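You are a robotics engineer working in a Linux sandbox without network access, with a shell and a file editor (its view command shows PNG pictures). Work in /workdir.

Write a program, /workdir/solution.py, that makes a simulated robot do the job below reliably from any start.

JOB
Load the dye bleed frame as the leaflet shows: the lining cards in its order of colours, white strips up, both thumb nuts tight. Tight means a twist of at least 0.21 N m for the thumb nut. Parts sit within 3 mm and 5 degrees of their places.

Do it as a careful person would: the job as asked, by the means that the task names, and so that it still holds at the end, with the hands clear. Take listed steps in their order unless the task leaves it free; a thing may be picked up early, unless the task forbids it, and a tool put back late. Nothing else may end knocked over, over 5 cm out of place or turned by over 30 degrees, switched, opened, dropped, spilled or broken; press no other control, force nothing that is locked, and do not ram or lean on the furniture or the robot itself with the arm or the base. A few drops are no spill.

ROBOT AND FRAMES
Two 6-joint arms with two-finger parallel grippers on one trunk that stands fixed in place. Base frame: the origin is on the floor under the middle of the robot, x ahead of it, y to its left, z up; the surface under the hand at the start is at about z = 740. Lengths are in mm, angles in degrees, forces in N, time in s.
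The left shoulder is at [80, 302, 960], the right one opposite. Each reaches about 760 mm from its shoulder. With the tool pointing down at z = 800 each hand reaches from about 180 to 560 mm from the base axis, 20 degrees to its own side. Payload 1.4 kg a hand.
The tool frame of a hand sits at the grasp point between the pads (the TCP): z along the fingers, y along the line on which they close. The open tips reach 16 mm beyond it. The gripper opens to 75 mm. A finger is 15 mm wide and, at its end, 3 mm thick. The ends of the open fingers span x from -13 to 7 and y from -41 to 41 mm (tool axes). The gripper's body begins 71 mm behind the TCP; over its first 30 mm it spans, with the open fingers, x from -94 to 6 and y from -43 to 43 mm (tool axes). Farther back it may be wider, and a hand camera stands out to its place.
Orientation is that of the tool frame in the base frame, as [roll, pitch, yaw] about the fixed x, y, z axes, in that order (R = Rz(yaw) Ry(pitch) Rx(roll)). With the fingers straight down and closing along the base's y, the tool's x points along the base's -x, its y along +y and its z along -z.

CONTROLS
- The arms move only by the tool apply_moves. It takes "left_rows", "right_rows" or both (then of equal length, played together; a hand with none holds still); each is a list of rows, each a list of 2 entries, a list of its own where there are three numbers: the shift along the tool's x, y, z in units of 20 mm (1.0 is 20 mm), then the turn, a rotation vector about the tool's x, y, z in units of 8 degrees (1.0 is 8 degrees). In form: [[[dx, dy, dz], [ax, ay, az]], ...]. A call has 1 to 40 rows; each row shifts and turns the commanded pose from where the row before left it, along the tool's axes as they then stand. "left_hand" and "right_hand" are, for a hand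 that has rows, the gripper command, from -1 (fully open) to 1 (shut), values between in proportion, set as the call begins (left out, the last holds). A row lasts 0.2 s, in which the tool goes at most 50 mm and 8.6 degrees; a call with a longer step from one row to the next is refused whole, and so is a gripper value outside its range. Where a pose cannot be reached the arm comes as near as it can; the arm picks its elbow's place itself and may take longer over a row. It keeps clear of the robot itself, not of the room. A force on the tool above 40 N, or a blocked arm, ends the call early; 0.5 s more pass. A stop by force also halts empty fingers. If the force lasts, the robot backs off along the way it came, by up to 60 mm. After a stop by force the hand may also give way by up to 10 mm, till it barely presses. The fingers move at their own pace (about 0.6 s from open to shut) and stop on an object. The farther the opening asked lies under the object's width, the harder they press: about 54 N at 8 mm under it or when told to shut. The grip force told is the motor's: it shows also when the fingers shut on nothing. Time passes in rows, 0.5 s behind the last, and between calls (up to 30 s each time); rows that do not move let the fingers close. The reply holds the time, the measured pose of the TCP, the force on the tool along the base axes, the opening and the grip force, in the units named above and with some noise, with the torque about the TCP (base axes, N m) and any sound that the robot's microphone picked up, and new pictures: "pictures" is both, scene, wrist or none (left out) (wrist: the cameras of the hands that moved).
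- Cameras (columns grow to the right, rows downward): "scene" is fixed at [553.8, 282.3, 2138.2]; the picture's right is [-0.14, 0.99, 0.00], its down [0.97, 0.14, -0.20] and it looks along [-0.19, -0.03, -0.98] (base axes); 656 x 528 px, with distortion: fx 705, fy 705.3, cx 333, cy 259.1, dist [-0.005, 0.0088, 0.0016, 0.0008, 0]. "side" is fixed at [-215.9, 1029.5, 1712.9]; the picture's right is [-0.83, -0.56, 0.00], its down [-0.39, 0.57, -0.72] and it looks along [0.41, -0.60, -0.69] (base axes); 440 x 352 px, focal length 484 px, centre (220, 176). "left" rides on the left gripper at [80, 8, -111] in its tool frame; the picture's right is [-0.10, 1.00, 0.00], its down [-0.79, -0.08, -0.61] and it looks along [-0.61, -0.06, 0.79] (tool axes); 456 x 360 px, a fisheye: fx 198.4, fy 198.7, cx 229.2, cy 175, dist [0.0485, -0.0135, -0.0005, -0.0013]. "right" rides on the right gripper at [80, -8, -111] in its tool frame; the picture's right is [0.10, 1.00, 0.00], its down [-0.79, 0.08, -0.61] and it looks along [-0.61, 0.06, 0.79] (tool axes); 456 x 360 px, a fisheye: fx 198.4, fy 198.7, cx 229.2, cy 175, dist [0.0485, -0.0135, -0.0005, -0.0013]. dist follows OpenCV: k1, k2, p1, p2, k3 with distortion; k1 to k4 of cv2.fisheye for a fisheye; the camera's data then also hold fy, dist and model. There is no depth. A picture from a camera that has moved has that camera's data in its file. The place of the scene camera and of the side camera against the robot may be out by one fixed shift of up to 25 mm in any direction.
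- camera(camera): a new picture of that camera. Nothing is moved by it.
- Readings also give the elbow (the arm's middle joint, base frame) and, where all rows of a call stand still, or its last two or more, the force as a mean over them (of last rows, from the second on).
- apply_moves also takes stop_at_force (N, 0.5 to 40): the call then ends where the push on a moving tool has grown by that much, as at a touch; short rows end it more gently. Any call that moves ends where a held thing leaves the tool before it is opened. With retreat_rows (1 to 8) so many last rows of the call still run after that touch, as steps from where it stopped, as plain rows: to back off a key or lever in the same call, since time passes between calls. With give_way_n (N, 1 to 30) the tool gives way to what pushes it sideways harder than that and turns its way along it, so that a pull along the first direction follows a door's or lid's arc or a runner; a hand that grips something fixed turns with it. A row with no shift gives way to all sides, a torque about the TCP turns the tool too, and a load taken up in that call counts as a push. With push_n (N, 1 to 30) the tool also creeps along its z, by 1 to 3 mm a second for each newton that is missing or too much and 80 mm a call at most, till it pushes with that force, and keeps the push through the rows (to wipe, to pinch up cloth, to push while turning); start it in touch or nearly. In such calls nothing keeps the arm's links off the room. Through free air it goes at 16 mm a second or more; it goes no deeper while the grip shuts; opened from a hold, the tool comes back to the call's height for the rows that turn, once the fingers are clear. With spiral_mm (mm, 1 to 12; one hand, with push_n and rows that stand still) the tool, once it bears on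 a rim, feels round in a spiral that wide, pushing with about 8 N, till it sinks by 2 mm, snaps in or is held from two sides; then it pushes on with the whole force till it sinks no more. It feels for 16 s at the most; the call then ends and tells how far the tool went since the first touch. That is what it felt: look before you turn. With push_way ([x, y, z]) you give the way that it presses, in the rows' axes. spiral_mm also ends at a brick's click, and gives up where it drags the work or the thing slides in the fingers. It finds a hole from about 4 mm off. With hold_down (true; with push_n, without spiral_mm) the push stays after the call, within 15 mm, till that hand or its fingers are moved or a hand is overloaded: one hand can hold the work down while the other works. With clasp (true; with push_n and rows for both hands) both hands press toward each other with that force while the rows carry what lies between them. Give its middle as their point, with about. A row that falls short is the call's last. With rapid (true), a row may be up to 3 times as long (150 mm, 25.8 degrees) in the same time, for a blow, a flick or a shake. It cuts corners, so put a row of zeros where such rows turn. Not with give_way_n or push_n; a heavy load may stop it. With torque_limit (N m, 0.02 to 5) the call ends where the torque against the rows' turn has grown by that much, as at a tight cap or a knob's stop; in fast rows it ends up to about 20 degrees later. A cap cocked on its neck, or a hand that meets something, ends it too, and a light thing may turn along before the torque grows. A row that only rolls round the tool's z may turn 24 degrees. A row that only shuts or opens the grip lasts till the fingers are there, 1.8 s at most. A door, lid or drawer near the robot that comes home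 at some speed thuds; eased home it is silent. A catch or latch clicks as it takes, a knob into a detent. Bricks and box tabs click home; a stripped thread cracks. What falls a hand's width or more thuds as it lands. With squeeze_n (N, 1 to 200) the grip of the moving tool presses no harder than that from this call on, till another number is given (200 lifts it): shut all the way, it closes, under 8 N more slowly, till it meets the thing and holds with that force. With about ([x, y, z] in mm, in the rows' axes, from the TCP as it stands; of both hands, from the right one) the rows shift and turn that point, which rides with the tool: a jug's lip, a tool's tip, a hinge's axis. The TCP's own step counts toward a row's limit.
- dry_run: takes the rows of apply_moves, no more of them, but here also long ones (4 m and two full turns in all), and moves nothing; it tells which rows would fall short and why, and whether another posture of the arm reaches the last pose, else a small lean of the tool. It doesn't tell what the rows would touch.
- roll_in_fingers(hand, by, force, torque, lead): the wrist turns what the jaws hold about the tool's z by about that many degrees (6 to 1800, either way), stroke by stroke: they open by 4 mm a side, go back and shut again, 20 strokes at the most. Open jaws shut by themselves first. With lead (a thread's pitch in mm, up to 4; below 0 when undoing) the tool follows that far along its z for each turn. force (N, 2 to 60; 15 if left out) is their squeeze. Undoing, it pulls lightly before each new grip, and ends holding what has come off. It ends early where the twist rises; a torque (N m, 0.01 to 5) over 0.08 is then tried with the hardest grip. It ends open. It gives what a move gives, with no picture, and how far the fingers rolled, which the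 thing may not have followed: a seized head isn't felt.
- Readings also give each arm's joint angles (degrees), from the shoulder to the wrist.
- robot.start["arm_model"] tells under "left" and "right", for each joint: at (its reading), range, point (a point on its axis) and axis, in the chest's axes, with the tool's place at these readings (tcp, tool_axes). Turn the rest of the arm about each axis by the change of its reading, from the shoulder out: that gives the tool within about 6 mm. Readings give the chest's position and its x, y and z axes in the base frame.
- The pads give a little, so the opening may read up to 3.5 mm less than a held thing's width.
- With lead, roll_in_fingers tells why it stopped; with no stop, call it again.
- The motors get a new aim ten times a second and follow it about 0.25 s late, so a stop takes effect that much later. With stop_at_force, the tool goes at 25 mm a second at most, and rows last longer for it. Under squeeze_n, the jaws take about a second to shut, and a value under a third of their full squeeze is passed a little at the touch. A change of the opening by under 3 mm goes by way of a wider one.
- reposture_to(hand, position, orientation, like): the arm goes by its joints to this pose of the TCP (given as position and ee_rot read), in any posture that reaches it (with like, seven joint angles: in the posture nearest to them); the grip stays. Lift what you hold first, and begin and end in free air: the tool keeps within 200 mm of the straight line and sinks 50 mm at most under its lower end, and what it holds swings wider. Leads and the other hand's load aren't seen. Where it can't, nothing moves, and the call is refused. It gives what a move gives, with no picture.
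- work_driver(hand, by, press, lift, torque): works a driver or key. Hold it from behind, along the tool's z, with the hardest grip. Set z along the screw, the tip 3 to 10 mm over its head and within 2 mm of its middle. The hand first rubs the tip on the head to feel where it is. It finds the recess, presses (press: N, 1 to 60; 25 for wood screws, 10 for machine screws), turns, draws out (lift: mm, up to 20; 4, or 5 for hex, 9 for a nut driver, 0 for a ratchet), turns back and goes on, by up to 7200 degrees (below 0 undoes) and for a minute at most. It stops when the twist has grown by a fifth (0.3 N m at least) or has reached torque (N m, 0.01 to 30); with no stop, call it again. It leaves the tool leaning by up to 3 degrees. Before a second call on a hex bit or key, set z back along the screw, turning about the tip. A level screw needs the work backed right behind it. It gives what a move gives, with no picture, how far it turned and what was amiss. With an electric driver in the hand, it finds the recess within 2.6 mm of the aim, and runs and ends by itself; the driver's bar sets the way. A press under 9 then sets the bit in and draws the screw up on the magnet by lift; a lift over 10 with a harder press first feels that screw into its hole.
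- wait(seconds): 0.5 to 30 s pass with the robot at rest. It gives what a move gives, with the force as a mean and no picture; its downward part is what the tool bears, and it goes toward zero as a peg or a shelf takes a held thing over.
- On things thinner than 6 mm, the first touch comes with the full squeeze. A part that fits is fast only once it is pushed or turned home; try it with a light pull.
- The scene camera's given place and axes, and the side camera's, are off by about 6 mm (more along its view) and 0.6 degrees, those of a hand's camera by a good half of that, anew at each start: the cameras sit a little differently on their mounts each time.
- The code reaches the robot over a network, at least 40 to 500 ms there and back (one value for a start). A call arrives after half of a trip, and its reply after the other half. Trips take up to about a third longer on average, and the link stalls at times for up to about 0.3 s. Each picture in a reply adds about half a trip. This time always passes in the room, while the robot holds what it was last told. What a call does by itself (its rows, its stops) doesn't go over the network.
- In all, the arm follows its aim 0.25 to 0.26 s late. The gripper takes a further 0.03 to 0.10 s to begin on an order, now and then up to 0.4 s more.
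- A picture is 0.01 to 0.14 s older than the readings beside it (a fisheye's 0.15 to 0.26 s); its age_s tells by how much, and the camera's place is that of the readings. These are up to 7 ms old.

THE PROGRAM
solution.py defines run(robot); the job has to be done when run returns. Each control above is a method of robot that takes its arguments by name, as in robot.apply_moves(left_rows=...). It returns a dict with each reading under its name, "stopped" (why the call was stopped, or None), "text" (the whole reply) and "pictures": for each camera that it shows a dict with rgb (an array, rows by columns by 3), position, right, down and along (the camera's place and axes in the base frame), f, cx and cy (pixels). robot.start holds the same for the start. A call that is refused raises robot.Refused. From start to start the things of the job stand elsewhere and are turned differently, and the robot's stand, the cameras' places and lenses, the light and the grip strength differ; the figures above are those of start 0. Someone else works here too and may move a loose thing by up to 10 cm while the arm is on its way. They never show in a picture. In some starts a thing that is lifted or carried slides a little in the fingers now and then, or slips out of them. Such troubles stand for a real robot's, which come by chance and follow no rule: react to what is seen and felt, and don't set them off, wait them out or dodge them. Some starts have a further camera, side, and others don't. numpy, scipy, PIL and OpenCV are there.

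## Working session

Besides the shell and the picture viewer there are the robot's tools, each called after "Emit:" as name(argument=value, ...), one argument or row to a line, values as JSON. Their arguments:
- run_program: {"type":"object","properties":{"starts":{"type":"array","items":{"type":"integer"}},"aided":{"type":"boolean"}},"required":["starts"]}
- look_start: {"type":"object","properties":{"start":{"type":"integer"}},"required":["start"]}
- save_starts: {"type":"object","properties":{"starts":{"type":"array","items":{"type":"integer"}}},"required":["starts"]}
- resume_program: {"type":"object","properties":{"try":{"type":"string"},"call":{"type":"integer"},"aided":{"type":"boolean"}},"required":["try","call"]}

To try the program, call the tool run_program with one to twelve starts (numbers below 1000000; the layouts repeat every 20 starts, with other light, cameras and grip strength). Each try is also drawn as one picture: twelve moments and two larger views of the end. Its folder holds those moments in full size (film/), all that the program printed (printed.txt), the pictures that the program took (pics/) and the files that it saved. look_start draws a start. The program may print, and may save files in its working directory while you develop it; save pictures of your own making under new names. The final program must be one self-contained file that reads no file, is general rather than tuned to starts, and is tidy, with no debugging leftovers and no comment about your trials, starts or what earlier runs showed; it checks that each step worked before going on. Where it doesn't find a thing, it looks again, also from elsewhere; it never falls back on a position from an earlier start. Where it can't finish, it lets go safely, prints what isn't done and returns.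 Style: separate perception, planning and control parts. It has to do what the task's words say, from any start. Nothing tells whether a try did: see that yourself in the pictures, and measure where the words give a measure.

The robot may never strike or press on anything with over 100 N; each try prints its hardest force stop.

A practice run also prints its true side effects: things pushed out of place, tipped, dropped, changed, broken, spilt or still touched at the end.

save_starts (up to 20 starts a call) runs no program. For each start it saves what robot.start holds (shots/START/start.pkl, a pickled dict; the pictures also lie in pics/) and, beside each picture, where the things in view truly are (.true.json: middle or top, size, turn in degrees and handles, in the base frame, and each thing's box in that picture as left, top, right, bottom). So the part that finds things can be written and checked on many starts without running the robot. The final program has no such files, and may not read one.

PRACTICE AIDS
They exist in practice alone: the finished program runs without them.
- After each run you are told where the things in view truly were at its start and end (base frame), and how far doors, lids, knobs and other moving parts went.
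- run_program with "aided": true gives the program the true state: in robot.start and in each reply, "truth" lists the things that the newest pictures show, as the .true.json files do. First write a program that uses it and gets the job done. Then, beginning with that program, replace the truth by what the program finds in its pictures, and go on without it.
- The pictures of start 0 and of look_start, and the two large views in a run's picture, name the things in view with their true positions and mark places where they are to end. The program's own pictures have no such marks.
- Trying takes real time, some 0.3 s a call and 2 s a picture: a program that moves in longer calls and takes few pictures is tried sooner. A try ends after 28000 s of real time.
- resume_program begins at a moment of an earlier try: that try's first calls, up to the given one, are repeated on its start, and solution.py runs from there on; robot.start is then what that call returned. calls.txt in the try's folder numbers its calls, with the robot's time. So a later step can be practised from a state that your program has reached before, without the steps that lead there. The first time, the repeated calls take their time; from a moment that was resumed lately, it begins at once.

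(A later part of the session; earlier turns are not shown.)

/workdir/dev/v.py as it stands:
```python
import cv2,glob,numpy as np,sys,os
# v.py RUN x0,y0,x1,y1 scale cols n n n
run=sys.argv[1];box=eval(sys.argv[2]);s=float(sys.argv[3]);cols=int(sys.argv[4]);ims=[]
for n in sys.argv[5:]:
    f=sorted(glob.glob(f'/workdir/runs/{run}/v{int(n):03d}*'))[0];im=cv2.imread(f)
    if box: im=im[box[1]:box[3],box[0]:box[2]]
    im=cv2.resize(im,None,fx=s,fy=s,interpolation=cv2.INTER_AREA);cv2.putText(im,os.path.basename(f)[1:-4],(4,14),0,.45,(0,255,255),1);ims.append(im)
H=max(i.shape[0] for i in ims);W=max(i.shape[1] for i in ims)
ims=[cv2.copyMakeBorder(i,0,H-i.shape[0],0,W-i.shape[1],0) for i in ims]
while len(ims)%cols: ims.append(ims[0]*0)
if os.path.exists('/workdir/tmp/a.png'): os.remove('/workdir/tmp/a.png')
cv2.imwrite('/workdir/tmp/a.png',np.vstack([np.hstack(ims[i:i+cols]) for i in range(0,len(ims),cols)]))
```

Emit:
run_program(
  starts=[7003,7004,7005,7007,7008,7009,7012,7016,7000,7013,7014,7018],
)

```text
start 7003: the program ran to its end; ended at 1759 s after 1062 calls; force stops 0; side effects: none; picture: runs/038_start7003/film.png
truly, at the start (base frame, mm): frame base middle [516.0, 321.0, 783.0], turned 104.0 degrees; red lining card middle [477.0, -133.0, 753.0], turned -93.0 degrees; acrylic plate middle [367.0, 543.0, 755.0], turned -103.0 degrees; green lining card middle [384.0, -17.0, 753.0], turned -93.0 degrees; acrylic plate middle [392.0, 650.0, 755.0], turned -103.0 degrees; yellow lining card middle [484.0, -23.0, 753.0], turned -93.0 degrees; acrylic plate middle [465.0, 520.0, 755.0], turned -103.0 degrees; acrylic plate middle [562.0, 498.0, 755.0], turned -103.0 degrees; purple lining card middle [377.0, -127.0, 753.0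], turned -93.0 degrees; guide pin middle [400.0, 331.0, 774.0], turned -89.0 degrees; guide pin middle [401.0, 287.0, 774.0], turned -89.0 degrees; guide pin middle [401.0, 243.0, 774.0], turned -89.0 degrees; acrylic plate middle [490.0, 627.0, 755.0], turned -103.0 degrees; guide pin middle [402.0, 199.0, 774.0], turned -89.0 degrees; brass washer middle [354.0, 294.0, 753.0], turned -89.0 degrees; brass washer middle [355.0, 234.0, 753.0], turned -89.0 degrees
truly, at the end (base frame, mm): frame base middle [516.0, 321.0, 783.0], turned 103.0 degrees; red lining card middle [516.0, 319.0, 765.0], turned -77.0 degrees; acrylic plate middle [516.0, 322.0, 761.0], turned 104.0 degrees; green lining card middle [516.0, 321.0, 774.0], turned -76.0 degrees; acrylic plate middle [516.0, 321.0, 779.0], turned 104.0 degrees; yellow lining card middle [517.0, 321.0, 783.0], turned -77.0 degrees; acrylic plate middle [516.0, 321.0, 770.0], turned 103.0 degrees; acrylic plate middle [515.0, 320.0, 797.0], turned 103.0 degrees; purple lining card middle [517.0, 321.0, 792.0], turned -76.0 degrees; guide pin middle [543.0, 355.0, 774.0], turned -91.0 degrees; guide pin middle [476.0, 339.0, 774.0], turned -136.0 degrees; guide pin middle [488.0, 287.0, 774.0], turned -17.0 degrees; acrylic plate middle [515.0, 321.0, 788.0], turned 104.0 degrees; guide pin middle [556.0, 303.0, 774.0], turned -46.0 degrees; brass washer middle [506.0, 363.0, 809.0], turned -77.0 degrees; brass washer middle [526.0, 279.0, 809.0], turned -107.0 degrees
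The frame is loaded and both thumb nuts are tight.

start 7004: the program ran to its end; ended at 2437 s after 1468 calls; force stops 0; side effects: none; picture: runs/038_start7004/film.png
truly, at the start (base frame, mm): frame base middle [598.0, 219.0, 783.0], turned -60.0 degrees; red lining card middle [495.0, -161.0, 753.0], turned -94.0 degrees; acrylic plate middle [379.0, 388.0, 755.0], turned -89.0 degrees; green lining card middle [404.0, -44.0, 753.0], turned -94.0 degrees; acrylic plate middle [378.0, 498.0, 755.0], turned -89.0 degrees; yellow lining card middle [503.0, -51.0, 753.0], turned -94.0 degrees; acrylic plate middle [479.0, 389.0, 755.0], turned -89.0 degrees; acrylic plate middle [579.0, 389.0, 755.0], turned -89.0 degrees; purple lining card middle [395.0, -154.0, 753.0], turned -94.0 degrees; guide pin middle [466.0, 214.0, 774.0], turned -92.0 degrees; guide pin middle [464.0, 170.0, 774.0], turned -92.0 degrees; guide pin middle [463.0, 126.0, 774.0], turned -92.0 degrees; acrylic plate middle [478.0, 499.0, 755.0], turned -89.0 degrees; guide pin middle [461.0, 82.0, 774.0], turned -92.0 degrees; brass washer middle [417.0, 179.0, 753.0], turned -92.0 degrees; brass washer middle [415.0, 119.0, 753.0], turned -92.0 degrees
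truly, at the end (base frame, mm): frame base middle [598.0, 219.0, 783.0], turned -60.0 degrees; red lining card middle [597.0, 220.0, 765.0], turned 121.0 degrees; acrylic plate middle [598.0, 220.0, 761.0], turned 120.0 degrees; green lining card middle [598.0, 219.0, 774.0], turned -60.0 degrees; acrylic plate middle [598.0, 220.0, 770.0], turned 120.0 degrees; yellow lining card middle [599.0, 220.0, 783.0], turned -60.0 degrees; acrylic plate middle [598.0, 219.0, 779.0], turned 121.0 degrees; acrylic plate middle [598.0, 220.0, 797.0], turned -60.0 degrees; purple lining card middle [597.0, 220.0, 792.0], turned -60.0 degrees; guide pin middle [555.0, 225.0, 774.0], turned 75.0 degrees; guide pin middle [615.0, 260.0, 774.0], turned 157.0 degrees; guide pin middle [581.0, 178.0, 774.0], turned -1.0 degrees; acrylic plate middle [597.0, 219.0, 788.0], turned 120.0 degrees; guide pin middle [642.0, 213.0, 774.0], turned -75.0 degrees; brass washer middle [577.0, 256.0, 809.0], turned -90.0 degrees; brass washer middle [619.0, 182.0, 809.0], turned -90.0 degrees
Trouble: the left arm was stopped: stopped in row 9 (left hand): the held thing left the tool; the commanded pose is now the measured one.
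The frame is loaded and both thumb nuts are tight.

start 7005: the program ran to its end; ended at 1362 s after 654 calls; force stops 0; side effects: none; picture: runs/038_start7005/film.png
truly, at the start (base frame, mm): frame base middle [473.0, 126.0, 783.0], turned -91.0 degrees; red lining card middle [378.0, -199.0, 753.0], turned -96.0 degrees; acrylic plate middle [305.0, 395.0, 755.0], turned -95.0 degrees; green lining card middle [291.0, -79.0, 753.0], turned -96.0 degrees; acrylic plate middle [315.0, 505.0, 755.0], turned -95.0 degrees; yellow lining card middle [390.0, -90.0, 753.0], turned -96.0 degrees; acrylic plate middle [404.0, 386.0, 755.0], turned -95.0 degrees; acrylic plate middle [504.0, 377.0, 755.0], turned -95.0 degrees; purple lining card middle [278.0, -188.0, 753.0], turned -96.0 degrees; guide pin middle [302.0, 250.0, 774.0], turned -89.0 degrees; guide pin middle [303.0, 206.0, 774.0], turned -89.0 degrees; guide pin middle [304.0, 162.0, 774.0], turned -89.0 degrees; acrylic plate middle [414.0, 496.0, 755.0], turned -95.0 degrees; guide pin middle [305.0, 118.0, 774.0], turned -89.0 degrees; brass washer middle [256.0, 213.0, 753.0], turned -89.0 degrees; brass washer middle [257.0, 153.0, 753.0], turned -89.0 degrees
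truly, at the end (base frame, mm): frame base middle [473.0, 126.0, 783.0], turned -91.0 degrees; red lining card middle [472.0, 126.0, 765.0], turned -91.0 degrees; acrylic plate middle [305.0, 395.0, 755.0], turned -95.0 degrees; green lining card middle [473.0, 125.0, 774.0], turned -91.0 degrees; acrylic plate middle [472.0, 126.0, 787.0], turned 89.0 degrees; yellow lining card middle [474.0, 125.0, 783.0], turned -90.0 degrees; acrylic plate middle [472.0, 126.0, 761.0], turned 89.0 degrees; acrylic plate middle [473.0, 126.0, 778.0], turned 89.0 degrees; purple lining card middle [473.0, 126.0, 792.0], turned -91.0 degrees; guide pin middle [439.0, 154.0, 774.0], turned 74.0 degrees; guide pin middle [509.0, 152.0, 774.0], turned -166.0 degrees; guide pin middle [437.0, 100.0, 774.0], turned -32.0 degrees; acrylic plate middle [472.0, 125.0, 770.0], turned 89.0 degrees; guide pin middle [507.0, 98.0, 774.0], turned 30.0 degrees; brass washer middle [256.0, 213.0, 753.0], turned -89.0 degrees; brass washer middle [257.0, 153.0, 753.0], turned -89.0 degrees
Trouble: the plate cannot be gripped.
Trouble: the plate is not where it was.
Trouble: the plate is not where it was.
Trouble: the plate is not where it was.
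Trouble: the plate cannot be gripped.
Trouble: the plate is not where it was.
Trouble: the plate is not where it was.
Trouble: the plate cannot be gripped.
Trouble: the plate is not where it was.

start 7007: the program ran to its end; ended at 1848 s after 1255 calls; force stops 0; side effects: none; picture: runs/038_start7007/film.png
truly, at the start (base frame, mm): frame base middle [601.0, 269.0, 783.0], turned 83.0 degrees; red lining card middle [479.0, -111.0, 753.0], turned -94.0 degrees; acrylic plate middle [413.0, 523.0, 755.0], turned -102.0 degrees; green lining card middle [387.0, 7.0, 753.0], turned -94.0 degrees; acrylic plate middle [435.0, 631.0, 755.0], turned -102.0 degrees; yellow lining card middle [487.0, -1.0, 753.0], turned -94.0 degrees; acrylic plate middle [510.0, 502.0, 755.0], turned -102.0 degrees; acrylic plate middle [608.0, 482.0, 755.0], turned -102.0 degrees; purple lining card middle [379.0, -103.0, 753.0], turned -94.0 degrees; guide pin middle [470.0, 278.0, 774.0], turned -87.0 degrees; guide pin middle [472.0, 234.0, 774.0], turned -87.0 degrees; guide pin middle [475.0, 190.0, 774.0], turned -87.0 degrees; acrylic plate middle [533.0, 610.0, 755.0], turned -102.0 degrees; guide pin middle [477.0, 146.0, 774.0], turned -87.0 degrees; brass washer middle [425.0, 239.0, 753.0], turned -87.0 degrees; brass washer middle [428.0, 179.0, 753.0], turned -87.0 degrees
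truly, at the end (base frame, mm): frame base middle [601.0, 268.0, 783.0], turned 82.0 degrees; red lining card middle [600.0, 269.0, 765.0], turned 82.0 degrees; acrylic plate middle [602.0, 268.0, 761.0], turned -98.0 degrees; green lining card middle [600.0, 268.0, 774.0], turned -98.0 degrees; acrylic plate middle [601.0, 268.0, 779.0], turned -98.0 degrees; yellow lining card middle [601.0, 268.0, 783.0], turned 82.0 degrees; acrylic plate middle [601.0, 269.0, 770.0], turned -98.0 degrees; acrylic plate middle [601.0, 268.0, 797.0], turned -98.0 degrees; purple lining card middle [600.0, 268.0, 792.0], turned 82.0 degrees; guide pin middle [570.0, 300.0, 774.0], turned -8.0 degrees; guide pin middle [639.0, 291.0, 774.0], turned -22.0 degrees; guide pin middle [563.0, 246.0, 774.0], turned -21.0 degrees; acrylic plate middle [601.0, 269.0, 788.0], turned -97.0 degrees; guide pin middle [632.0, 237.0, 774.0], turned -39.0 degrees; brass washer middle [606.0, 311.0, 809.0], turned -101.0 degrees; brass washer middle [595.0, 226.0, 809.0], turned -98.0 degrees
The frame is loaded and both thumb nuts are tight.

start 7008: the program ran to its end; ended at 1748 s after 1051 calls; force stops 0; side effects: none; picture: runs/038_start7008/film.png
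truly, at the start (base frame, mm): frame base middle [497.0, 118.0, 783.0], turned 78.0 degrees; red lining card middle [428.0, -169.0, 753.0], turned -98.0 degrees; acrylic plate middle [353.0, 461.0, 755.0], turned -86.0 degrees; green lining card middle [345.0, -46.0, 753.0], turned -98.0 degrees; acrylic plate middle [345.0, 571.0, 755.0], turned -86.0 degrees; yellow lining card middle [444.0, -60.0, 753.0], turned -98.0 degrees; acrylic plate middle [452.0, 468.0, 755.0], turned -86.0 degrees; acrylic plate middle [552.0, 475.0, 755.0], turned -86.0 degrees; purple lining card middle [329.0, -155.0, 753.0], turned -98.0 degrees; guide pin middle [393.0, 280.0, 774.0], turned -90.0 degrees; guide pin middle [393.0, 236.0, 774.0], turned -90.0 degrees; guide pin middle [393.0, 192.0, 774.0], turned -90.0 degrees; acrylic plate middle [444.0, 578.0, 755.0], turned -86.0 degrees; guide pin middle [393.0, 148.0, 774.0], turned -90.0 degrees; brass washer middle [346.0, 243.0, 753.0], turned -90.0 degrees; brass washer middle [346.0, 183.0, 753.0], turned -90.0 degrees
truly, at the end (base frame, mm): frame base middle [498.0, 119.0, 783.0], turned 77.0 degrees; red lining card middle [499.0, 117.0, 765.0], turned -104.0 degrees; acrylic plate middle [499.0, 118.0, 761.0], turned 76.0 degrees; green lining card middle [497.0, 118.0, 774.0], turned -103.0 degrees; acrylic plate middle [498.0, 119.0, 770.0], turned 77.0 degrees; acrylic plate middle [498.0, 119.0, 779.0], turned 77.0 degrees; acrylic plate middle [498.0, 118.0, 797.0], turned 77.0 degrees; purple lining card middle [497.0, 119.0, 792.0], turned -103.0 degrees; guide pin middle [469.0, 153.0, 774.0], turned 122.0 degrees; guide pin middle [538.0, 137.0, 774.0], turned -114.0 degrees; guide pin middle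 [457.0, 100.0, 774.0], turned -28.0 degrees; acrylic plate middle [498.0, 118.0, 788.0], turned 77.0 degrees; guide pin middle [526.0, 85.0, 774.0], turned -59.0 degrees; brass washer middle [507.0, 160.0, 809.0], turned -103.0 degrees; brass washer middle [488.0, 76.0, 809.0], turned -134.0 degrees; pressure plate middle [497.0, 119.0, 803.0], turned -103.0 degrees
The frame is loaded and both thumb nuts are tight.

start 7009: the program ran to its end; ended at 1548 s after 827 calls; force stops 0; side effects: none; picture: runs/038_start7009/film.png
truly, at the start (base frame, mm): frame base middle [595.0, 193.0, 783.0], turned 89.0 degrees; red lining card middle [493.0, -117.0, 753.0], turned -88.0 degrees; acrylic plate middle [441.0, 424.0, 755.0], turned -72.0 degrees; green lining card middle [388.0, -11.0, 753.0], turned -88.0 degrees; acrylic plate middle [408.0, 529.0, 755.0], turned -72.0 degrees; yellow lining card middle [488.0, -7.0, 753.0], turned -88.0 degrees; acrylic plate middle [536.0, 454.0, 755.0], turned -72.0 degrees; acrylic plate middle [631.0, 484.0, 755.0], turned -72.0 degrees; purple lining card middle [393.0, -121.0, 753.0], turned -88.0 degrees; guide pin middle [479.0, 300.0, 774.0], turned -87.0 degrees; guide pin middle [481.0, 256.0, 774.0], turned -87.0 degrees; guide pin middle [484.0, 212.0, 774.0], turned -87.0 degrees; acrylic plate middle [503.0, 559.0, 755.0], turned -72.0 degrees; guide pin middle [486.0, 168.0, 774.0], turned -87.0 degrees; brass washer middle [434.0, 261.0, 753.0], turned -87.0 degrees; brass washer middle [437.0, 201.0, 753.0], turned -87.0 degrees
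truly, at the end (base frame, mm): frame base middle [596.0, 193.0, 783.0], turned 89.0 degrees; red lining card middle [596.0, 194.0, 765.0], turned -91.0 degrees; acrylic plate middle [597.0, 194.0, 761.0], turned 90.0 degrees; green lining card middle [597.0, 193.0, 774.0], turned -91.0 degrees; acrylic plate middle [596.0, 194.0, 770.0], turned 89.0 degrees; yellow lining card middle [597.0, 193.0, 783.0], turned -91.0 degrees; acrylic plate middle [595.0, 194.0, 778.0], turned 89.0 degrees; acrylic plate middle [597.0, 193.0, 796.0], turned -91.0 degrees; purple lining card middle [597.0, 193.0, 792.0], turned -90.0 degrees; guide pin middle [561.0, 221.0, 774.0], turned -1.0 degrees; guide pin middle [631.0, 220.0, 774.0], turned -15.0 degrees; guide pin middle [560.0, 167.0, 774.0], turned -14.0 degrees; acrylic plate middle [596.0, 194.0, 787.0], turned 89.0 degrees; guide pin middle [631.0, 166.0, 774.0], turned -122.0 degrees; brass washer middle [434.0, 261.0, 753.0], turned -87.0 degrees; brass washer middle [437.0, 201.0, 753.0], turned -87.0 degrees
Trouble: the left arm was stopped: stopped in row 2 (left hand): the held thing left the tool; the commanded pose is now the measured one.
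Trouble: the left arm was stopped: stopped in row 10 (left hand): the held thing left the tool; the commanded pose is now the measured one.
Trouble: the top plate is not where it was.
Trouble: the top plate had to be dragged, and must be found again.
Trouble: the top plate had to be dragged, and must be found again.
Trouble: the top plate had to be dragged, and must be found again.
Trouble: the top plate had to be dragged, and must be found again.
Trouble: the top plate had to be dragged, and must be found again.
Trouble: the top plate had to be dragged, and must be found again.

start 7012: the program ran to its end; ended at 1748 s after 1126 calls; force stops 0; side effects: none; picture: runs/038_start7012/film.png
truly, at the start (base frame, mm): frame base middle [550.0, 184.0, 783.0], turned 46.0 degrees; red lining card middle [477.0, -94.0, 753.0], turned -93.0 degrees; acrylic plate middle [365.0, 481.0, 755.0], turned -77.0 degrees; green lining card middle [383.0, 21.0, 753.0], turned -93.0 degrees; acrylic plate middle [340.0, 588.0, 755.0], turned -77.0 degrees; yellow lining card middle [482.0, 16.0, 753.0], turned -93.0 degrees; acrylic plate middle [462.0, 504.0, 755.0], turned -77.0 degrees; acrylic plate middle [560.0, 526.0, 755.0], turned -77.0 degrees; purple lining card middle [377.0, -89.0, 753.0], turned -93.0 degrees; guide pin middle [404.0, 298.0, 774.0], turned -90.0 degrees; guide pin middle [404.0, 254.0, 774.0], turned -90.0 degrees; guide pin middle [403.0, 210.0, 774.0], turned -90.0 degrees; acrylic plate middle [438.0, 611.0, 755.0], turned -77.0 degrees; guide pin middle [403.0, 166.0, 774.0], turned -90.0 degrees; brass washer middle [357.0, 262.0, 753.0], turned -90.0 degrees; brass washer middle [356.0, 202.0, 753.0], turned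 -90.0 degrees
truly, at the end (base frame, mm): frame base middle [550.0, 184.0, 783.0], turned 45.0 degrees; red lining card middle [549.0, 184.0, 765.0], turned 45.0 degrees; acrylic plate middle [550.0, 184.0, 761.0], turned -135.0 degrees; green lining card middle [549.0, 184.0, 774.0], turned 45.0 degrees; acrylic plate middle [550.0, 184.0, 770.0], turned -134.0 degrees; yellow lining card middle [551.0, 184.0, 783.0], turned 45.0 degrees; acrylic plate middle [551.0, 184.0, 779.0], turned -135.0 degrees; acrylic plate middle [549.0, 184.0, 796.0], turned -135.0 degrees; purple lining card middle [549.0, 184.0, 792.0], turned 45.0 degrees; guide pin middle [544.0, 228.0, 774.0], turned -30.0 degrees; guide pin middle [593.0, 178.0, 774.0], turned 0.0 degrees; guide pin middle [506.0, 189.0, 774.0], turned -75.0 degrees; acrylic plate middle [551.0, 184.0, 788.0], turned -135.0 degrees; guide pin middle [555.0, 140.0, 774.0], turned -90.0 degrees; brass washer middle [580.0, 214.0, 809.0], turned -104.0 degrees; brass washer middle [519.0, 153.0, 809.0], turned -104.0 degrees
The frame is loaded and both thumb nuts are tight.

start 7016: the program ran to its end; ended at 2073 s after 1200 calls; force stops 0; side effects: none; picture: runs/038_start7016/film.png
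truly, at the start (base frame, mm): frame base middle [542.0, 142.0, 783.0], turned 74.0 degrees; red lining card middle [473.0, -180.0, 753.0], turned -94.0 degrees; acrylic plate middle [393.0, 436.0, 755.0], turned -90.0 degrees; green lining card middle [380.0, -64.0, 753.0], turned -94.0 degrees; acrylic plate middle [393.0, 546.0, 755.0], turned -90.0 degrees; yellow lining card middle [480.0, -70.0, 753.0], turned -94.0 degrees; acrylic plate middle [493.0, 436.0, 755.0], turned -90.0 degrees; acrylic plate middle [593.0, 435.0, 755.0], turned -90.0 degrees; purple lining card middle [373.0, -173.0, 753.0], turned -94.0 degrees; guide pin middle [390.0, 243.0, 774.0], turned -74.0 degrees; guide pin middle [402.0, 201.0, 774.0], turned -74.0 degrees; guide pin middle [414.0, 158.0, 774.0], turned -74.0 degrees; acrylic plate middle [493.0, 546.0, 755.0], turned -90.0 degrees; guide pin middle [426.0, 116.0, 774.0], turned -74.0 degrees; brass washer middle [355.0, 195.0, 753.0], turned -74.0 degrees; brass washer middle [371.0, 138.0, 753.0], turned -74.0 degrees
truly, at the end (base frame, mm): frame base middle [543.0, 142.0, 783.0], turned 74.0 degrees; acrylic plate middle [543.0, 142.0, 761.0], turned 74.0 degrees; green lining card middle [541.0, 142.0, 774.0], turned -106.0 degrees; acrylic plate middle [542.0, 141.0, 770.0], turned -106.0 degrees; acrylic plate middle [542.0, 143.0, 779.0], turned -106.0 degrees; acrylic plate middle [543.0, 142.0, 797.0], turned 74.0 degrees; purple lining card middle [541.0, 142.0, 792.0], turned -106.0 degrees; guide pin middle [517.0, 178.0, 774.0], turned 15.0 degrees; guide pin middle [584.0, 158.0, 774.0], turned -46.0 degrees; guide pin middle [502.0, 126.0, 774.0], turned -48.0 degrees; acrylic plate middle [544.0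, 142.0, 788.0], turned 74.0 degrees; guide pin middle [569.0, 107.0, 774.0], turned -47.0 degrees; brass washer middle [554.0, 184.0, 809.0], turned -107.0 degrees; brass washer middle [530.0, 101.0, 809.0], turned -106.0 degrees; pressure plate middle [542.0, 143.0, 803.0], turned -106.0 degrees; thumb nut middle [531.0, 101.0, 818.0], turned -55.0 degrees
The frame is loaded and both thumb nuts are tight.

start 7000: the program ran to its end; ended at 1802 s after 1040 calls; force stops 0; side effects: none; picture: runs/038_start7000/film.png
truly, at the start (base frame, mm): frame base middle [487.0, 319.0, 783.0], turned -13.0 degrees; red lining card middle [415.0, -114.0, 753.0], turned -87.0 degrees; acrylic plate middle [337.0, 471.0, 755.0], turned -69.0 degrees; green lining card middle [309.0, -9.0, 753.0], turned -87.0 degrees; acrylic plate middle [298.0, 573.0, 755.0], turned -69.0 degrees; yellow lining card middle [409.0, -4.0, 753.0], turned -87.0 degrees; acrylic plate middle [431.0, 506.0, 755.0], turned -69.0 degrees; acrylic plate middle [524.0, 541.0, 755.0], turned -69.0 degrees; purple lining card middle [315.0, -119.0, 753.0], turned -87.0 degrees; guide pin middle [322.0, 250.0, 774.0], turned -93.0 degrees; guide pin middle [320.0, 206.0, 774.0], turned -93.0 degrees; guide pin middle [317.0, 162.0, 774.0], turned -93.0 degrees; acrylic plate middle [392.0, 609.0, 755.0], turned -69.0 degrees; guide pin middle [314.0, 118.0, 774.0], turned -93.0 degrees; brass washer middle [273.0, 217.0, 753.0], turned -93.0 degrees; brass washer middle [270.0, 157.0, 753.0], turned -93.0 degrees
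truly, at the end (base frame, mm): frame base middle [488.0, 319.0, 783.0], turned -14.0 degrees; red lining card middle [486.0, 319.0, 765.0], turned -13.0 degrees; acrylic plate middle [487.0, 319.0, 761.0], turned 167.0 degrees; green lining card middle [487.0, 320.0, 774.0], turned -14.0 degrees; acrylic plate middle [487.0, 319.0, 770.0], turned 166.0 degrees; yellow lining card middle [489.0, 318.0, 783.0], turned -14.0 degrees; acrylic plate middle [487.0, 318.0, 779.0], turned 166.0 degrees; acrylic plate middle [487.0, 319.0, 797.0], turned 167.0 degrees; purple lining card middle [487.0, 318.0, 792.0], turned -14.0 degrees; guide pin middle [453.0, 291.0, 774.0], turned 121.0 degrees; guide pin middle [469.0, 359.0, 774.0], turned -104.0 degrees; guide pin middle [505.0, 278.0, 774.0], turned 106.0 degrees; acrylic plate middle [487.0, 319.0, 788.0], turned 166.0 degrees; guide pin middle [522.0, 346.0, 774.0], turned 106.0 degrees; brass washer middle [446.0, 329.0, 809.0], turned -164.0 degrees; brass washer middle [529.0, 308.0, 809.0], turned 166.0 degrees
The frame is loaded and both thumb nuts are tight.

start 7013: the program ran to its end; ended at 1706 s after 1154 calls; force stops 0; side effects: none; picture: runs/038_start7013/film.png
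truly, at the start (base frame, mm): frame base middle [523.0, 276.0, 783.0], turned -158.0 degrees; red lining card middle [459.0, -145.0, 753.0], turned -80.0 degrees; acrylic plate middle [354.0, 429.0, 755.0], turned -86.0 degrees; green lining card middle [341.0, -53.0, 753.0], turned -80.0 degrees; acrylic plate middle [347.0, 539.0, 755.0], turned -86.0 degrees; yellow lining card middle [440.0, -37.0, 753.0], turned -80.0 degrees; acrylic plate middle [453.0, 436.0, 755.0], turned -86.0 degrees; acrylic plate middle [553.0, 442.0, 755.0], turned -86.0 degrees; purple lining card middle [360.0, -162.0, 753.0], turned -80.0 degrees; guide pin middle [386.0, 238.0, 774.0], turned -94.0 degrees; guide pin middle [383.0, 194.0, 774.0], turned -94.0 degrees; guide pin middle [380.0, 150.0, 774.0], turned -94.0 degrees; acrylic plate middle [446.0, 545.0, 755.0], turned -86.0 degrees; guide pin middle [377.0, 107.0, 774.0], turned -94.0 degrees; brass washer middle [337.0, 205.0, 753.0], turned -94.0 degrees; brass washer middle [333.0, 146.0, 753.0], turned -94.0 degrees
truly, at the end (base frame, mm): frame base middle [523.0, 276.0, 783.0], turned -159.0 degrees; red lining card middle [522.0, 275.0, 765.0], turned 22.0 degrees; acrylic plate middle [523.0, 275.0, 761.0], turned -158.0 degrees; green lining card middle [523.0, 276.0, 774.0], turned 23.0 degrees; acrylic plate middle [522.0, 276.0, 770.0], turned -157.0 degrees; yellow lining card middle [523.0, 277.0, 783.0], turned 23.0 degrees; acrylic plate middle [524.0, 276.0, 779.0], turned -157.0 degrees; acrylic plate middle [523.0, 278.0, 797.0], turned -157.0 degrees; purple lining card middle [524.0, 276.0, 792.0], turned 22.0 degrees; guide pin middle [535.0, 319.0, 774.0], turned -56.0 degrees; guide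 pin middle [561.0, 254.0, 774.0], turned 96.0 degrees; guide pin middle [485.0, 299.0, 774.0], turned -69.0 degrees; acrylic plate middle [522.0, 275.0, 788.0], turned -157.0 degrees; guide pin middle [511.0, 234.0, 774.0], turned -32.0 degrees; brass washer middle [563.0, 292.0, 809.0], turned -95.0 degrees; brass washer middle [483.0, 261.0, 809.0], turned -85.0 degrees
Trouble: the washer is not where it was.
The frame is loaded and both thumb nuts are tight.

start 7014: the program ran to its end; ended at 1554 s after 916 calls; force stops 0; side effects: none; picture: runs/038_start7014/film.png
truly, at the start (base frame, mm): frame base middle [452.0, 313.0, 783.0], turned 100.0 degrees; red lining card middle [417.0, -81.0, 753.0], turned -89.0 degrees; acrylic plate middle [289.0, 525.0, 755.0], turned -99.0 degrees; green lining card middle [314.0, 27.0, 753.0], turned -89.0 degrees; acrylic plate middle [306.0, 634.0, 755.0], turned -99.0 degrees; yellow lining card middle [414.0, 29.0, 753.0], turned -89.0 degrees; acrylic plate middle [388.0, 510.0, 755.0], turned -99.0 degrees; acrylic plate middle [487.0, 494.0, 755.0], turned -99.0 degrees; purple lining card middle [317.0, -83.0, 753.0], turned -89.0 degrees; guide pin middle [341.0, 315.0, 774.0], turned -89.0 degrees; guide pin middle [342.0, 271.0, 774.0], turned -89.0 degrees; guide pin middle [343.0, 227.0, 774.0], turned -89.0 degrees; acrylic plate middle [405.0, 618.0, 755.0], turned -99.0 degrees; guide pin middle [344.0, 183.0, 774.0], turned -89.0 degrees; brass washer middle [295.0, 278.0, 753.0], turned -89.0 degrees; brass washer middle [296.0, 218.0, 753.0], turned -89.0 degrees
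truly, at the end (base frame, mm): frame base middle [452.0, 314.0, 783.0], turned 100.0 degrees; acrylic plate middle [451.0, 314.0, 761.0], turned 100.0 degrees; green lining card middle [451.0, 314.0, 774.0], turned -80.0 degrees; acrylic plate middle [451.0, 314.0, 779.0], turned 100.0 degrees; yellow lining card middle [451.0, 313.0, 783.0], turned -80.0 degrees; acrylic plate middle [451.0, 314.0, 770.0], turned 100.0 degrees; acrylic plate middle [452.0, 313.0, 797.0], turned 100.0 degrees; purple lining card middle [452.0, 314.0, 792.0], turned -80.0 degrees; guide pin middle [412.0, 334.0, 774.0], turned 145.0 degrees; guide pin middle [481.0, 346.0, 774.0], turned 175.0 degrees; guide pin middle [422.0, 281.0, 774.0], turned -20.0 degrees; acrylic plate middle [452.0, 314.0, 788.0], turned 100.0 degrees; guide pin middle [491.0, 293.0, 774.0], turned -94.0 degrees; brass washer middle [444.0, 356.0, 809.0], turned -21.0 degrees; brass washer middle [459.0, 271.0, 809.0], turned -170.0 degrees; pressure plate middle [451.0, 314.0, 803.0], turned -80.0 degrees
The frame is loaded and both thumb nuts are tight.

start 7018: the program ran to its end; ended at 1764 s after 1082 calls; force stops 0; side effects: none; picture: runs/038_start7018/film.png
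truly, at the start (base frame, mm): frame base middle [469.0, -211.0, 783.0], turned -97.0 degrees; red lining card middle [441.0, -621.0, 753.0], turned -80.0 degrees; acrylic plate middle [299.0, -36.0, 755.0], turned -88.0 degrees; green lining card middle [323.0, -530.0, 753.0], turned -80.0 degrees; acrylic plate middle [295.0, 74.0, 755.0], turned -88.0 degrees; yellow lining card middle [422.0, -513.0, 753.0], turned -80.0 degrees; acrylic plate middle [399.0, -33.0, 755.0], turned -88.0 degrees; acrylic plate middle [498.0, -30.0, 755.0], turned -88.0 degrees; purple lining card middle [342.0, -638.0, 753.0], turned -80.0 degrees; guide pin middle [325.0, -225.0, 774.0], turned -95.0 degrees; guide pin middle [321.0, -269.0, 774.0], turned -95.0 degrees; guide pin middle [317.0, -313.0, 774.0], turned -95.0 degrees; acrylic plate middle [395.0, 77.0, 755.0], turned -88.0 degrees; guide pin middle [314.0, -357.0, 774.0], turned -95.0 degrees; brass washer middle [275.0, -257.0, 753.0], turned -95.0 degrees; brass washer middle [270.0, -317.0, 753.0], turned -95.0 degrees
truly, at the end (base frame, mm): frame base middle [469.0, -210.0, 783.0], turned -98.0 degrees; red lining card middle [470.0, -209.0, 765.0], turned 82.0 degrees; acrylic plate middle [468.0, -210.0, 761.0], turned -98.0 degrees; green lining card middle [469.0, -210.0, 774.0], turned 83.0 degrees; acrylic plate middle [468.0, -210.0, 779.0], turned -98.0 degrees; yellow lining card middle [470.0, -209.0, 783.0], turned 81.0 degrees; acrylic plate middle [469.0, -209.0, 770.0], turned -97.0 degrees; acrylic plate middle [467.0, -209.0, 797.0], turned -97.0 degrees; purple lining card middle [471.0, -209.0, 792.0], turned 82.0 degrees; guide pin middle [500.0, -241.0, 774.0], turned -83.0 degrees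; guide pin middle [430.0, -232.0, 774.0], turned 38.0 degrees; guide pin middle [437.0, -178.0, 774.0], turned -154.0 degrees; acrylic plate middle [468.0, -209.0, 788.0], turned -98.0 degrees; guide pin middle [507.0, -188.0, 774.0], turned -110.0 degrees; brass washer middle [463.0, -253.0, 809.0], turned -32.0 degrees; brass washer middle [474.0, -167.0, 809.0], turned 17.0 degrees
Trouble: the right arm was stopped: stopped in row 11 (right hand): the held thing left the tool; the commanded pose is now the measured one.
The frame is loaded and both thumb nuts are tight.
```

```bash
cd /workdir; grep -n "survey\|TROUBLE\|FILL \|seek\|pick\|DRAG\|RETRIEVE" runs/038_start7005/out.txt | cut -c1-420 | awk 'NR<=3 || /FILL 1[12]/{f=(NR>3)} NR<=3||f' | head -30
```

```text
1:  12.6 #4 survey [('tray', 394, -158, 0), ('tray', 423, 437, 0), ('pin t', 288, 174, 0), ('base', 484, 117, 0), ('washe', 263, 203, 12), ('washe', 264, 143, 12), ('red c', 385, -214, 12), ('green', 296, -91, 12), ('yello', 398, -103, 12), ('purpl', 283, -203, 12), ('top p', 492, -171, 12), ('plate', 517, 373, 12), ('thumb', 525, 255, 0), ('thumb', 373, 154, 0)] v001
18:  67.9 #22 survey [('tray', 377, -146, 0), ('tray', 404, 449, 0), ('pin t', 272, 184, 0), ('base', 466, 127, 0), ('washe', 246, 214, 12), ('washe', 247, 154, 12), ('red c', 369, -201, 12), ('green', 280, -80, 12), ('yello', 381, -91, 12), ('purpl', 268, -190, 12), ('top p', 476, -158, 12), ('plate', 499, 382, 12), ('thumb', 507, 265, 0), ('thumb', 357, 164, 0)] v010
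19:  78.5 #24   seek plate [] v011
581:1135.1 #560 === FILL 11 purple card
582:1135.1 #560 pick left purple card [ 268.44 -190.83  752.  ]
627:1196.0 #600 === FILL 12 plate
630:1201.6 #602 !!! TROUBLE the plate is not where it was
631:1209.7 #604 survey [('tray', 379, -146, 0), ('tray', 407, 447, 0), ('pin t', 271, 184, 0), ('base', 467, 127, 0), ('washe', 246, 214, 12), ('washe', 247, 154, 12), ('top p', 476, -158, 12), ('thumb', 507, 265, 0), ('thumb', 356, 164, 0)] v327
632:1209.7 #605 === FILL 12 plate
642:1231.6 #612 RETRIEVE
644:1236.1 #614   seek plate [] v334
645:1248.0 #617   seek plate [] v335
646:1259.2 #620   seek plate [array([605.31,  90.62])] v336
649:1264.0 #622 DRAG left plate None
650:1264.0 #622 pick left plate [636.08  79.03 740.  ]
651:1264.0 #622 !!! TROUBLE the plate cannot be gripped
652:1274.7 #624 survey [('tray', 375, -146, 0), ('tray', 404, 448, 0), ('pin t', 271, 184, 0), ('base', 467, 127, 0), ('washe', 246, 214, 12), ('washe', 247, 154, 12), ('top p', 476, -158, 12), ('thumb', 507, 265, 0), ('thumb', 356, 164, 0)] v339
653:1274.7 #625 === FILL 12 plate
663:1296.3 #632 RETRIEVE
665:1300.6 #634   seek plate [] v346
666:1312.7 #637   seek plate [] v347
667:1323.7 #640   seek plate [array([606.09, 183.11])] v348
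670:1328.5 #642 !!! TROUBLE the plate is not where it was
671:1336.1 #644 survey [('tray', 375, -146, 0), ('tray', 407, 448, 0), ('pin t', 271, 184, 0), ('base', 467, 127, 0), ('washe', 246, 214, 12), ('washe', 247, 154, 12), ('top p', 476, -158, 12), ('thumb', 507, 265, 0), ('thumb', 356, 164, 0)] v351
672:1336.1 #645 === FILL 12 plate
682:1357.7 #652 RETRIEVE
684:1362.0 #654   seek plate [array([609.66,  98.5 ])] v358
685:1362.0 #654 DRAG left plate None
686:1362.0 #654 pick left plate [621.96  98.92 740.  ]
687:1362.0 #654 !!! TROUBLE the plate cannot be gripped
```

```bash
cd /workdir && grep -n "survey\|TROUBLE\|FILL 1[23]\|seek\|pick left top\|DRAG\|RETRIEVE\|level top" runs/038_start7009/out.txt | cut -c1-300 | tail -38 | head -26
```

```text
638:1167.6 #694 !!! TROUBLE the top plate is not where it was
639:1176.1 #696 survey [('tray', 438, -92, 0), ('tray', 457, 487, 0), ('base', 588, 188, 0), ('pin t', 452, 227, 0), ('washe', 425, 255, 12), ('washe', 429, 195, 12), ('top p', 561, -90, 10), ('thumb', 596, 315, 0), ('thumb', 333, 296, 0)] v323
640:1176.1 #697 === FILL 13 top plate
650:1208.6 #707     level top plate [ 0.99  2.93 -1.64 -4.69 -0.07 -0.68] sup 0.67 ev 46 z 9.6 v330
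651:1208.6 #707     level top plate [  0.66 -10.05 -13.01   0.34  -0.28   4.77] sup 0.77 ev 46 z -3.0 v331
652:1208.6 #707 DRAG right top plate [array([560.87, -92.45, 772.18]), array([ 562.15, -131.68,  773.23])]
653:1223.5 #713 !!! TROUBLE the top plate had to be dragged, and must be found again
654:1230.8 #715 survey [('tray', 442, -92, 0), ('tray', 457, 487, 0), ('base', 588, 188, 0), ('pin t', 452, 227, 0), ('washe', 426, 255, 12), ('washe', 429, 196, 12), ('top p', 568, -97, 8), ('thumb', 596, 315, 0), ('thumb', 333, 296, 0)] v332
655:1230.8 #716 === FILL 13 top plate
665:1263.3 #726     level top plate [ 1.5   2.05 -2.03 -4.33 -0.15 -0.42] sup 0.78 ev 64 z 7.6 v339
666:1263.3 #726 DRAG right top plate [array([563.94, -98.2 , 771.12]), array([ 565.21, -137.44,  772.03])]
667:1277.5 #732 !!! TROUBLE the top plate had to be dragged, and must be found again
668:1284.8 #734 survey [('tray', 441, -92, 0), ('tray', 457, 487, 0), ('base', 588, 188, 0), ('pin t', 452, 227, 0), ('washe', 425, 255, 12), ('washe', 429, 195, 12), ('top p', 574, -104, 7), ('thumb', 596, 315, 0), ('thumb', 333, 296, 0)] v340
669:1284.8 #735 === FILL 13 top plate
679:1317.5 #745     level top plate [ 1.75  2.09 -1.44 -3.23 -0.17 -0.19] sup 0.81 ev 92 z 6.7 v347
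680:1317.5 #745 DRAG right top plate [array([ 569.62, -105.07,  769.92]), array([ 570.86, -144.33,  770.69])]
681:1331.9 #751 !!! TROUBLE the top plate had to be dragged, and must be found again
682:1339.2 #753 survey [('tray', 441, -92, 0), ('tray', 457, 487, 0), ('base', 588, 188, 0), ('pin t', 452, 227, 0), ('washe', 425, 255, 12), ('washe', 429, 195, 12), ('top p', 579, -107, 6), ('thumb', 596, 315, 0), ('thumb', 333, 296, 0)] v348
683:1339.2 #754 === FILL 13 top plate
693:1371.7 #764     level top plate [ 1.8  -0.68 -4.05 -5.6  -0.18 -0.02] sup 0.67 ev 66 z 2.7 v355
694:1371.7 #764     level top plate [ 2.1   7.66  2.93 -1.07 -0.13  0.7 ] sup 0.76 ev 87 z 9.7 v356
695:1371.7 #764 DRAG right top plate [array([ 565.83, -107.16,  771.12]), array([ 567.1 , -146.42,  772.03])]
696:1386.2 #770 !!! TROUBLE the top plate had to be dragged, and must be found again
697:1393.7 #772 survey [('tray', 437, -92, 0), ('tray', 457, 487, 0), ('base', 588, 188, 0), ('pin t', 452, 227, 0), ('washe', 425, 255, 12), ('washe', 429, 195, 12), ('top p', 579, -108, 6), ('thumb', 596, 315, 0), ('thumb', 333, 296, 0)] v357
698:1393.7 #773 === FILL 13 top plate
708:1426.2 #783     level top plate [ 1.68  1.55 -3.47 -8.31  0.06 -0.22] sup 0.78 ev 68 z 3.3 v364
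```

```bash
cd /workdir && sed -n 19,30p runs/038_start7005/out.txt | cut -c1-200; python3 dev/v.py 038_start7005 300,500,1100,900 1 1 10 327
```

```text
  78.5 #24   seek plate [] v011
  82.4 #26   seek plate [array([609.  , -26.38])] v012
  87.7 #28   seek plate [array([397.78, 389.9 ]), array([607.77,  91.2 ])] v013
  93.9 #30   seek plate [] v014
 101.5 #32   seek plate [array([406.43, 501.9 ])] v015
 106.2 #34 leaflet ['red', 'green', 'yellow', 'purple'] v016
 106.2 #34 === FILL 0 pin
 106.2 #34 pick left pin [292.58 250.86 744.  ]
 112.4 #37     level pin tray [-0.13  0.79  2.85  0.07  0.18  0.17] sup 0.82 ev 110 z 2.8 v017
 112.4 #37     level pin [-1.03  1.09 -0.01 -0.15  0.06 -0.  ] sup 0.90 ev 17 z 4.0 v018
 115.2 #39     level pin tray [-1.11 -0.11  1.81  0.26 -0.    0.12] sup 0.81 ev 92 z 1.8 v019
 115.2 #39     level pin [-0.22  0.38 -0.29 -0.34  0.18 -0.  ] sup 0.86 ev 15 z 3.7 v020
```

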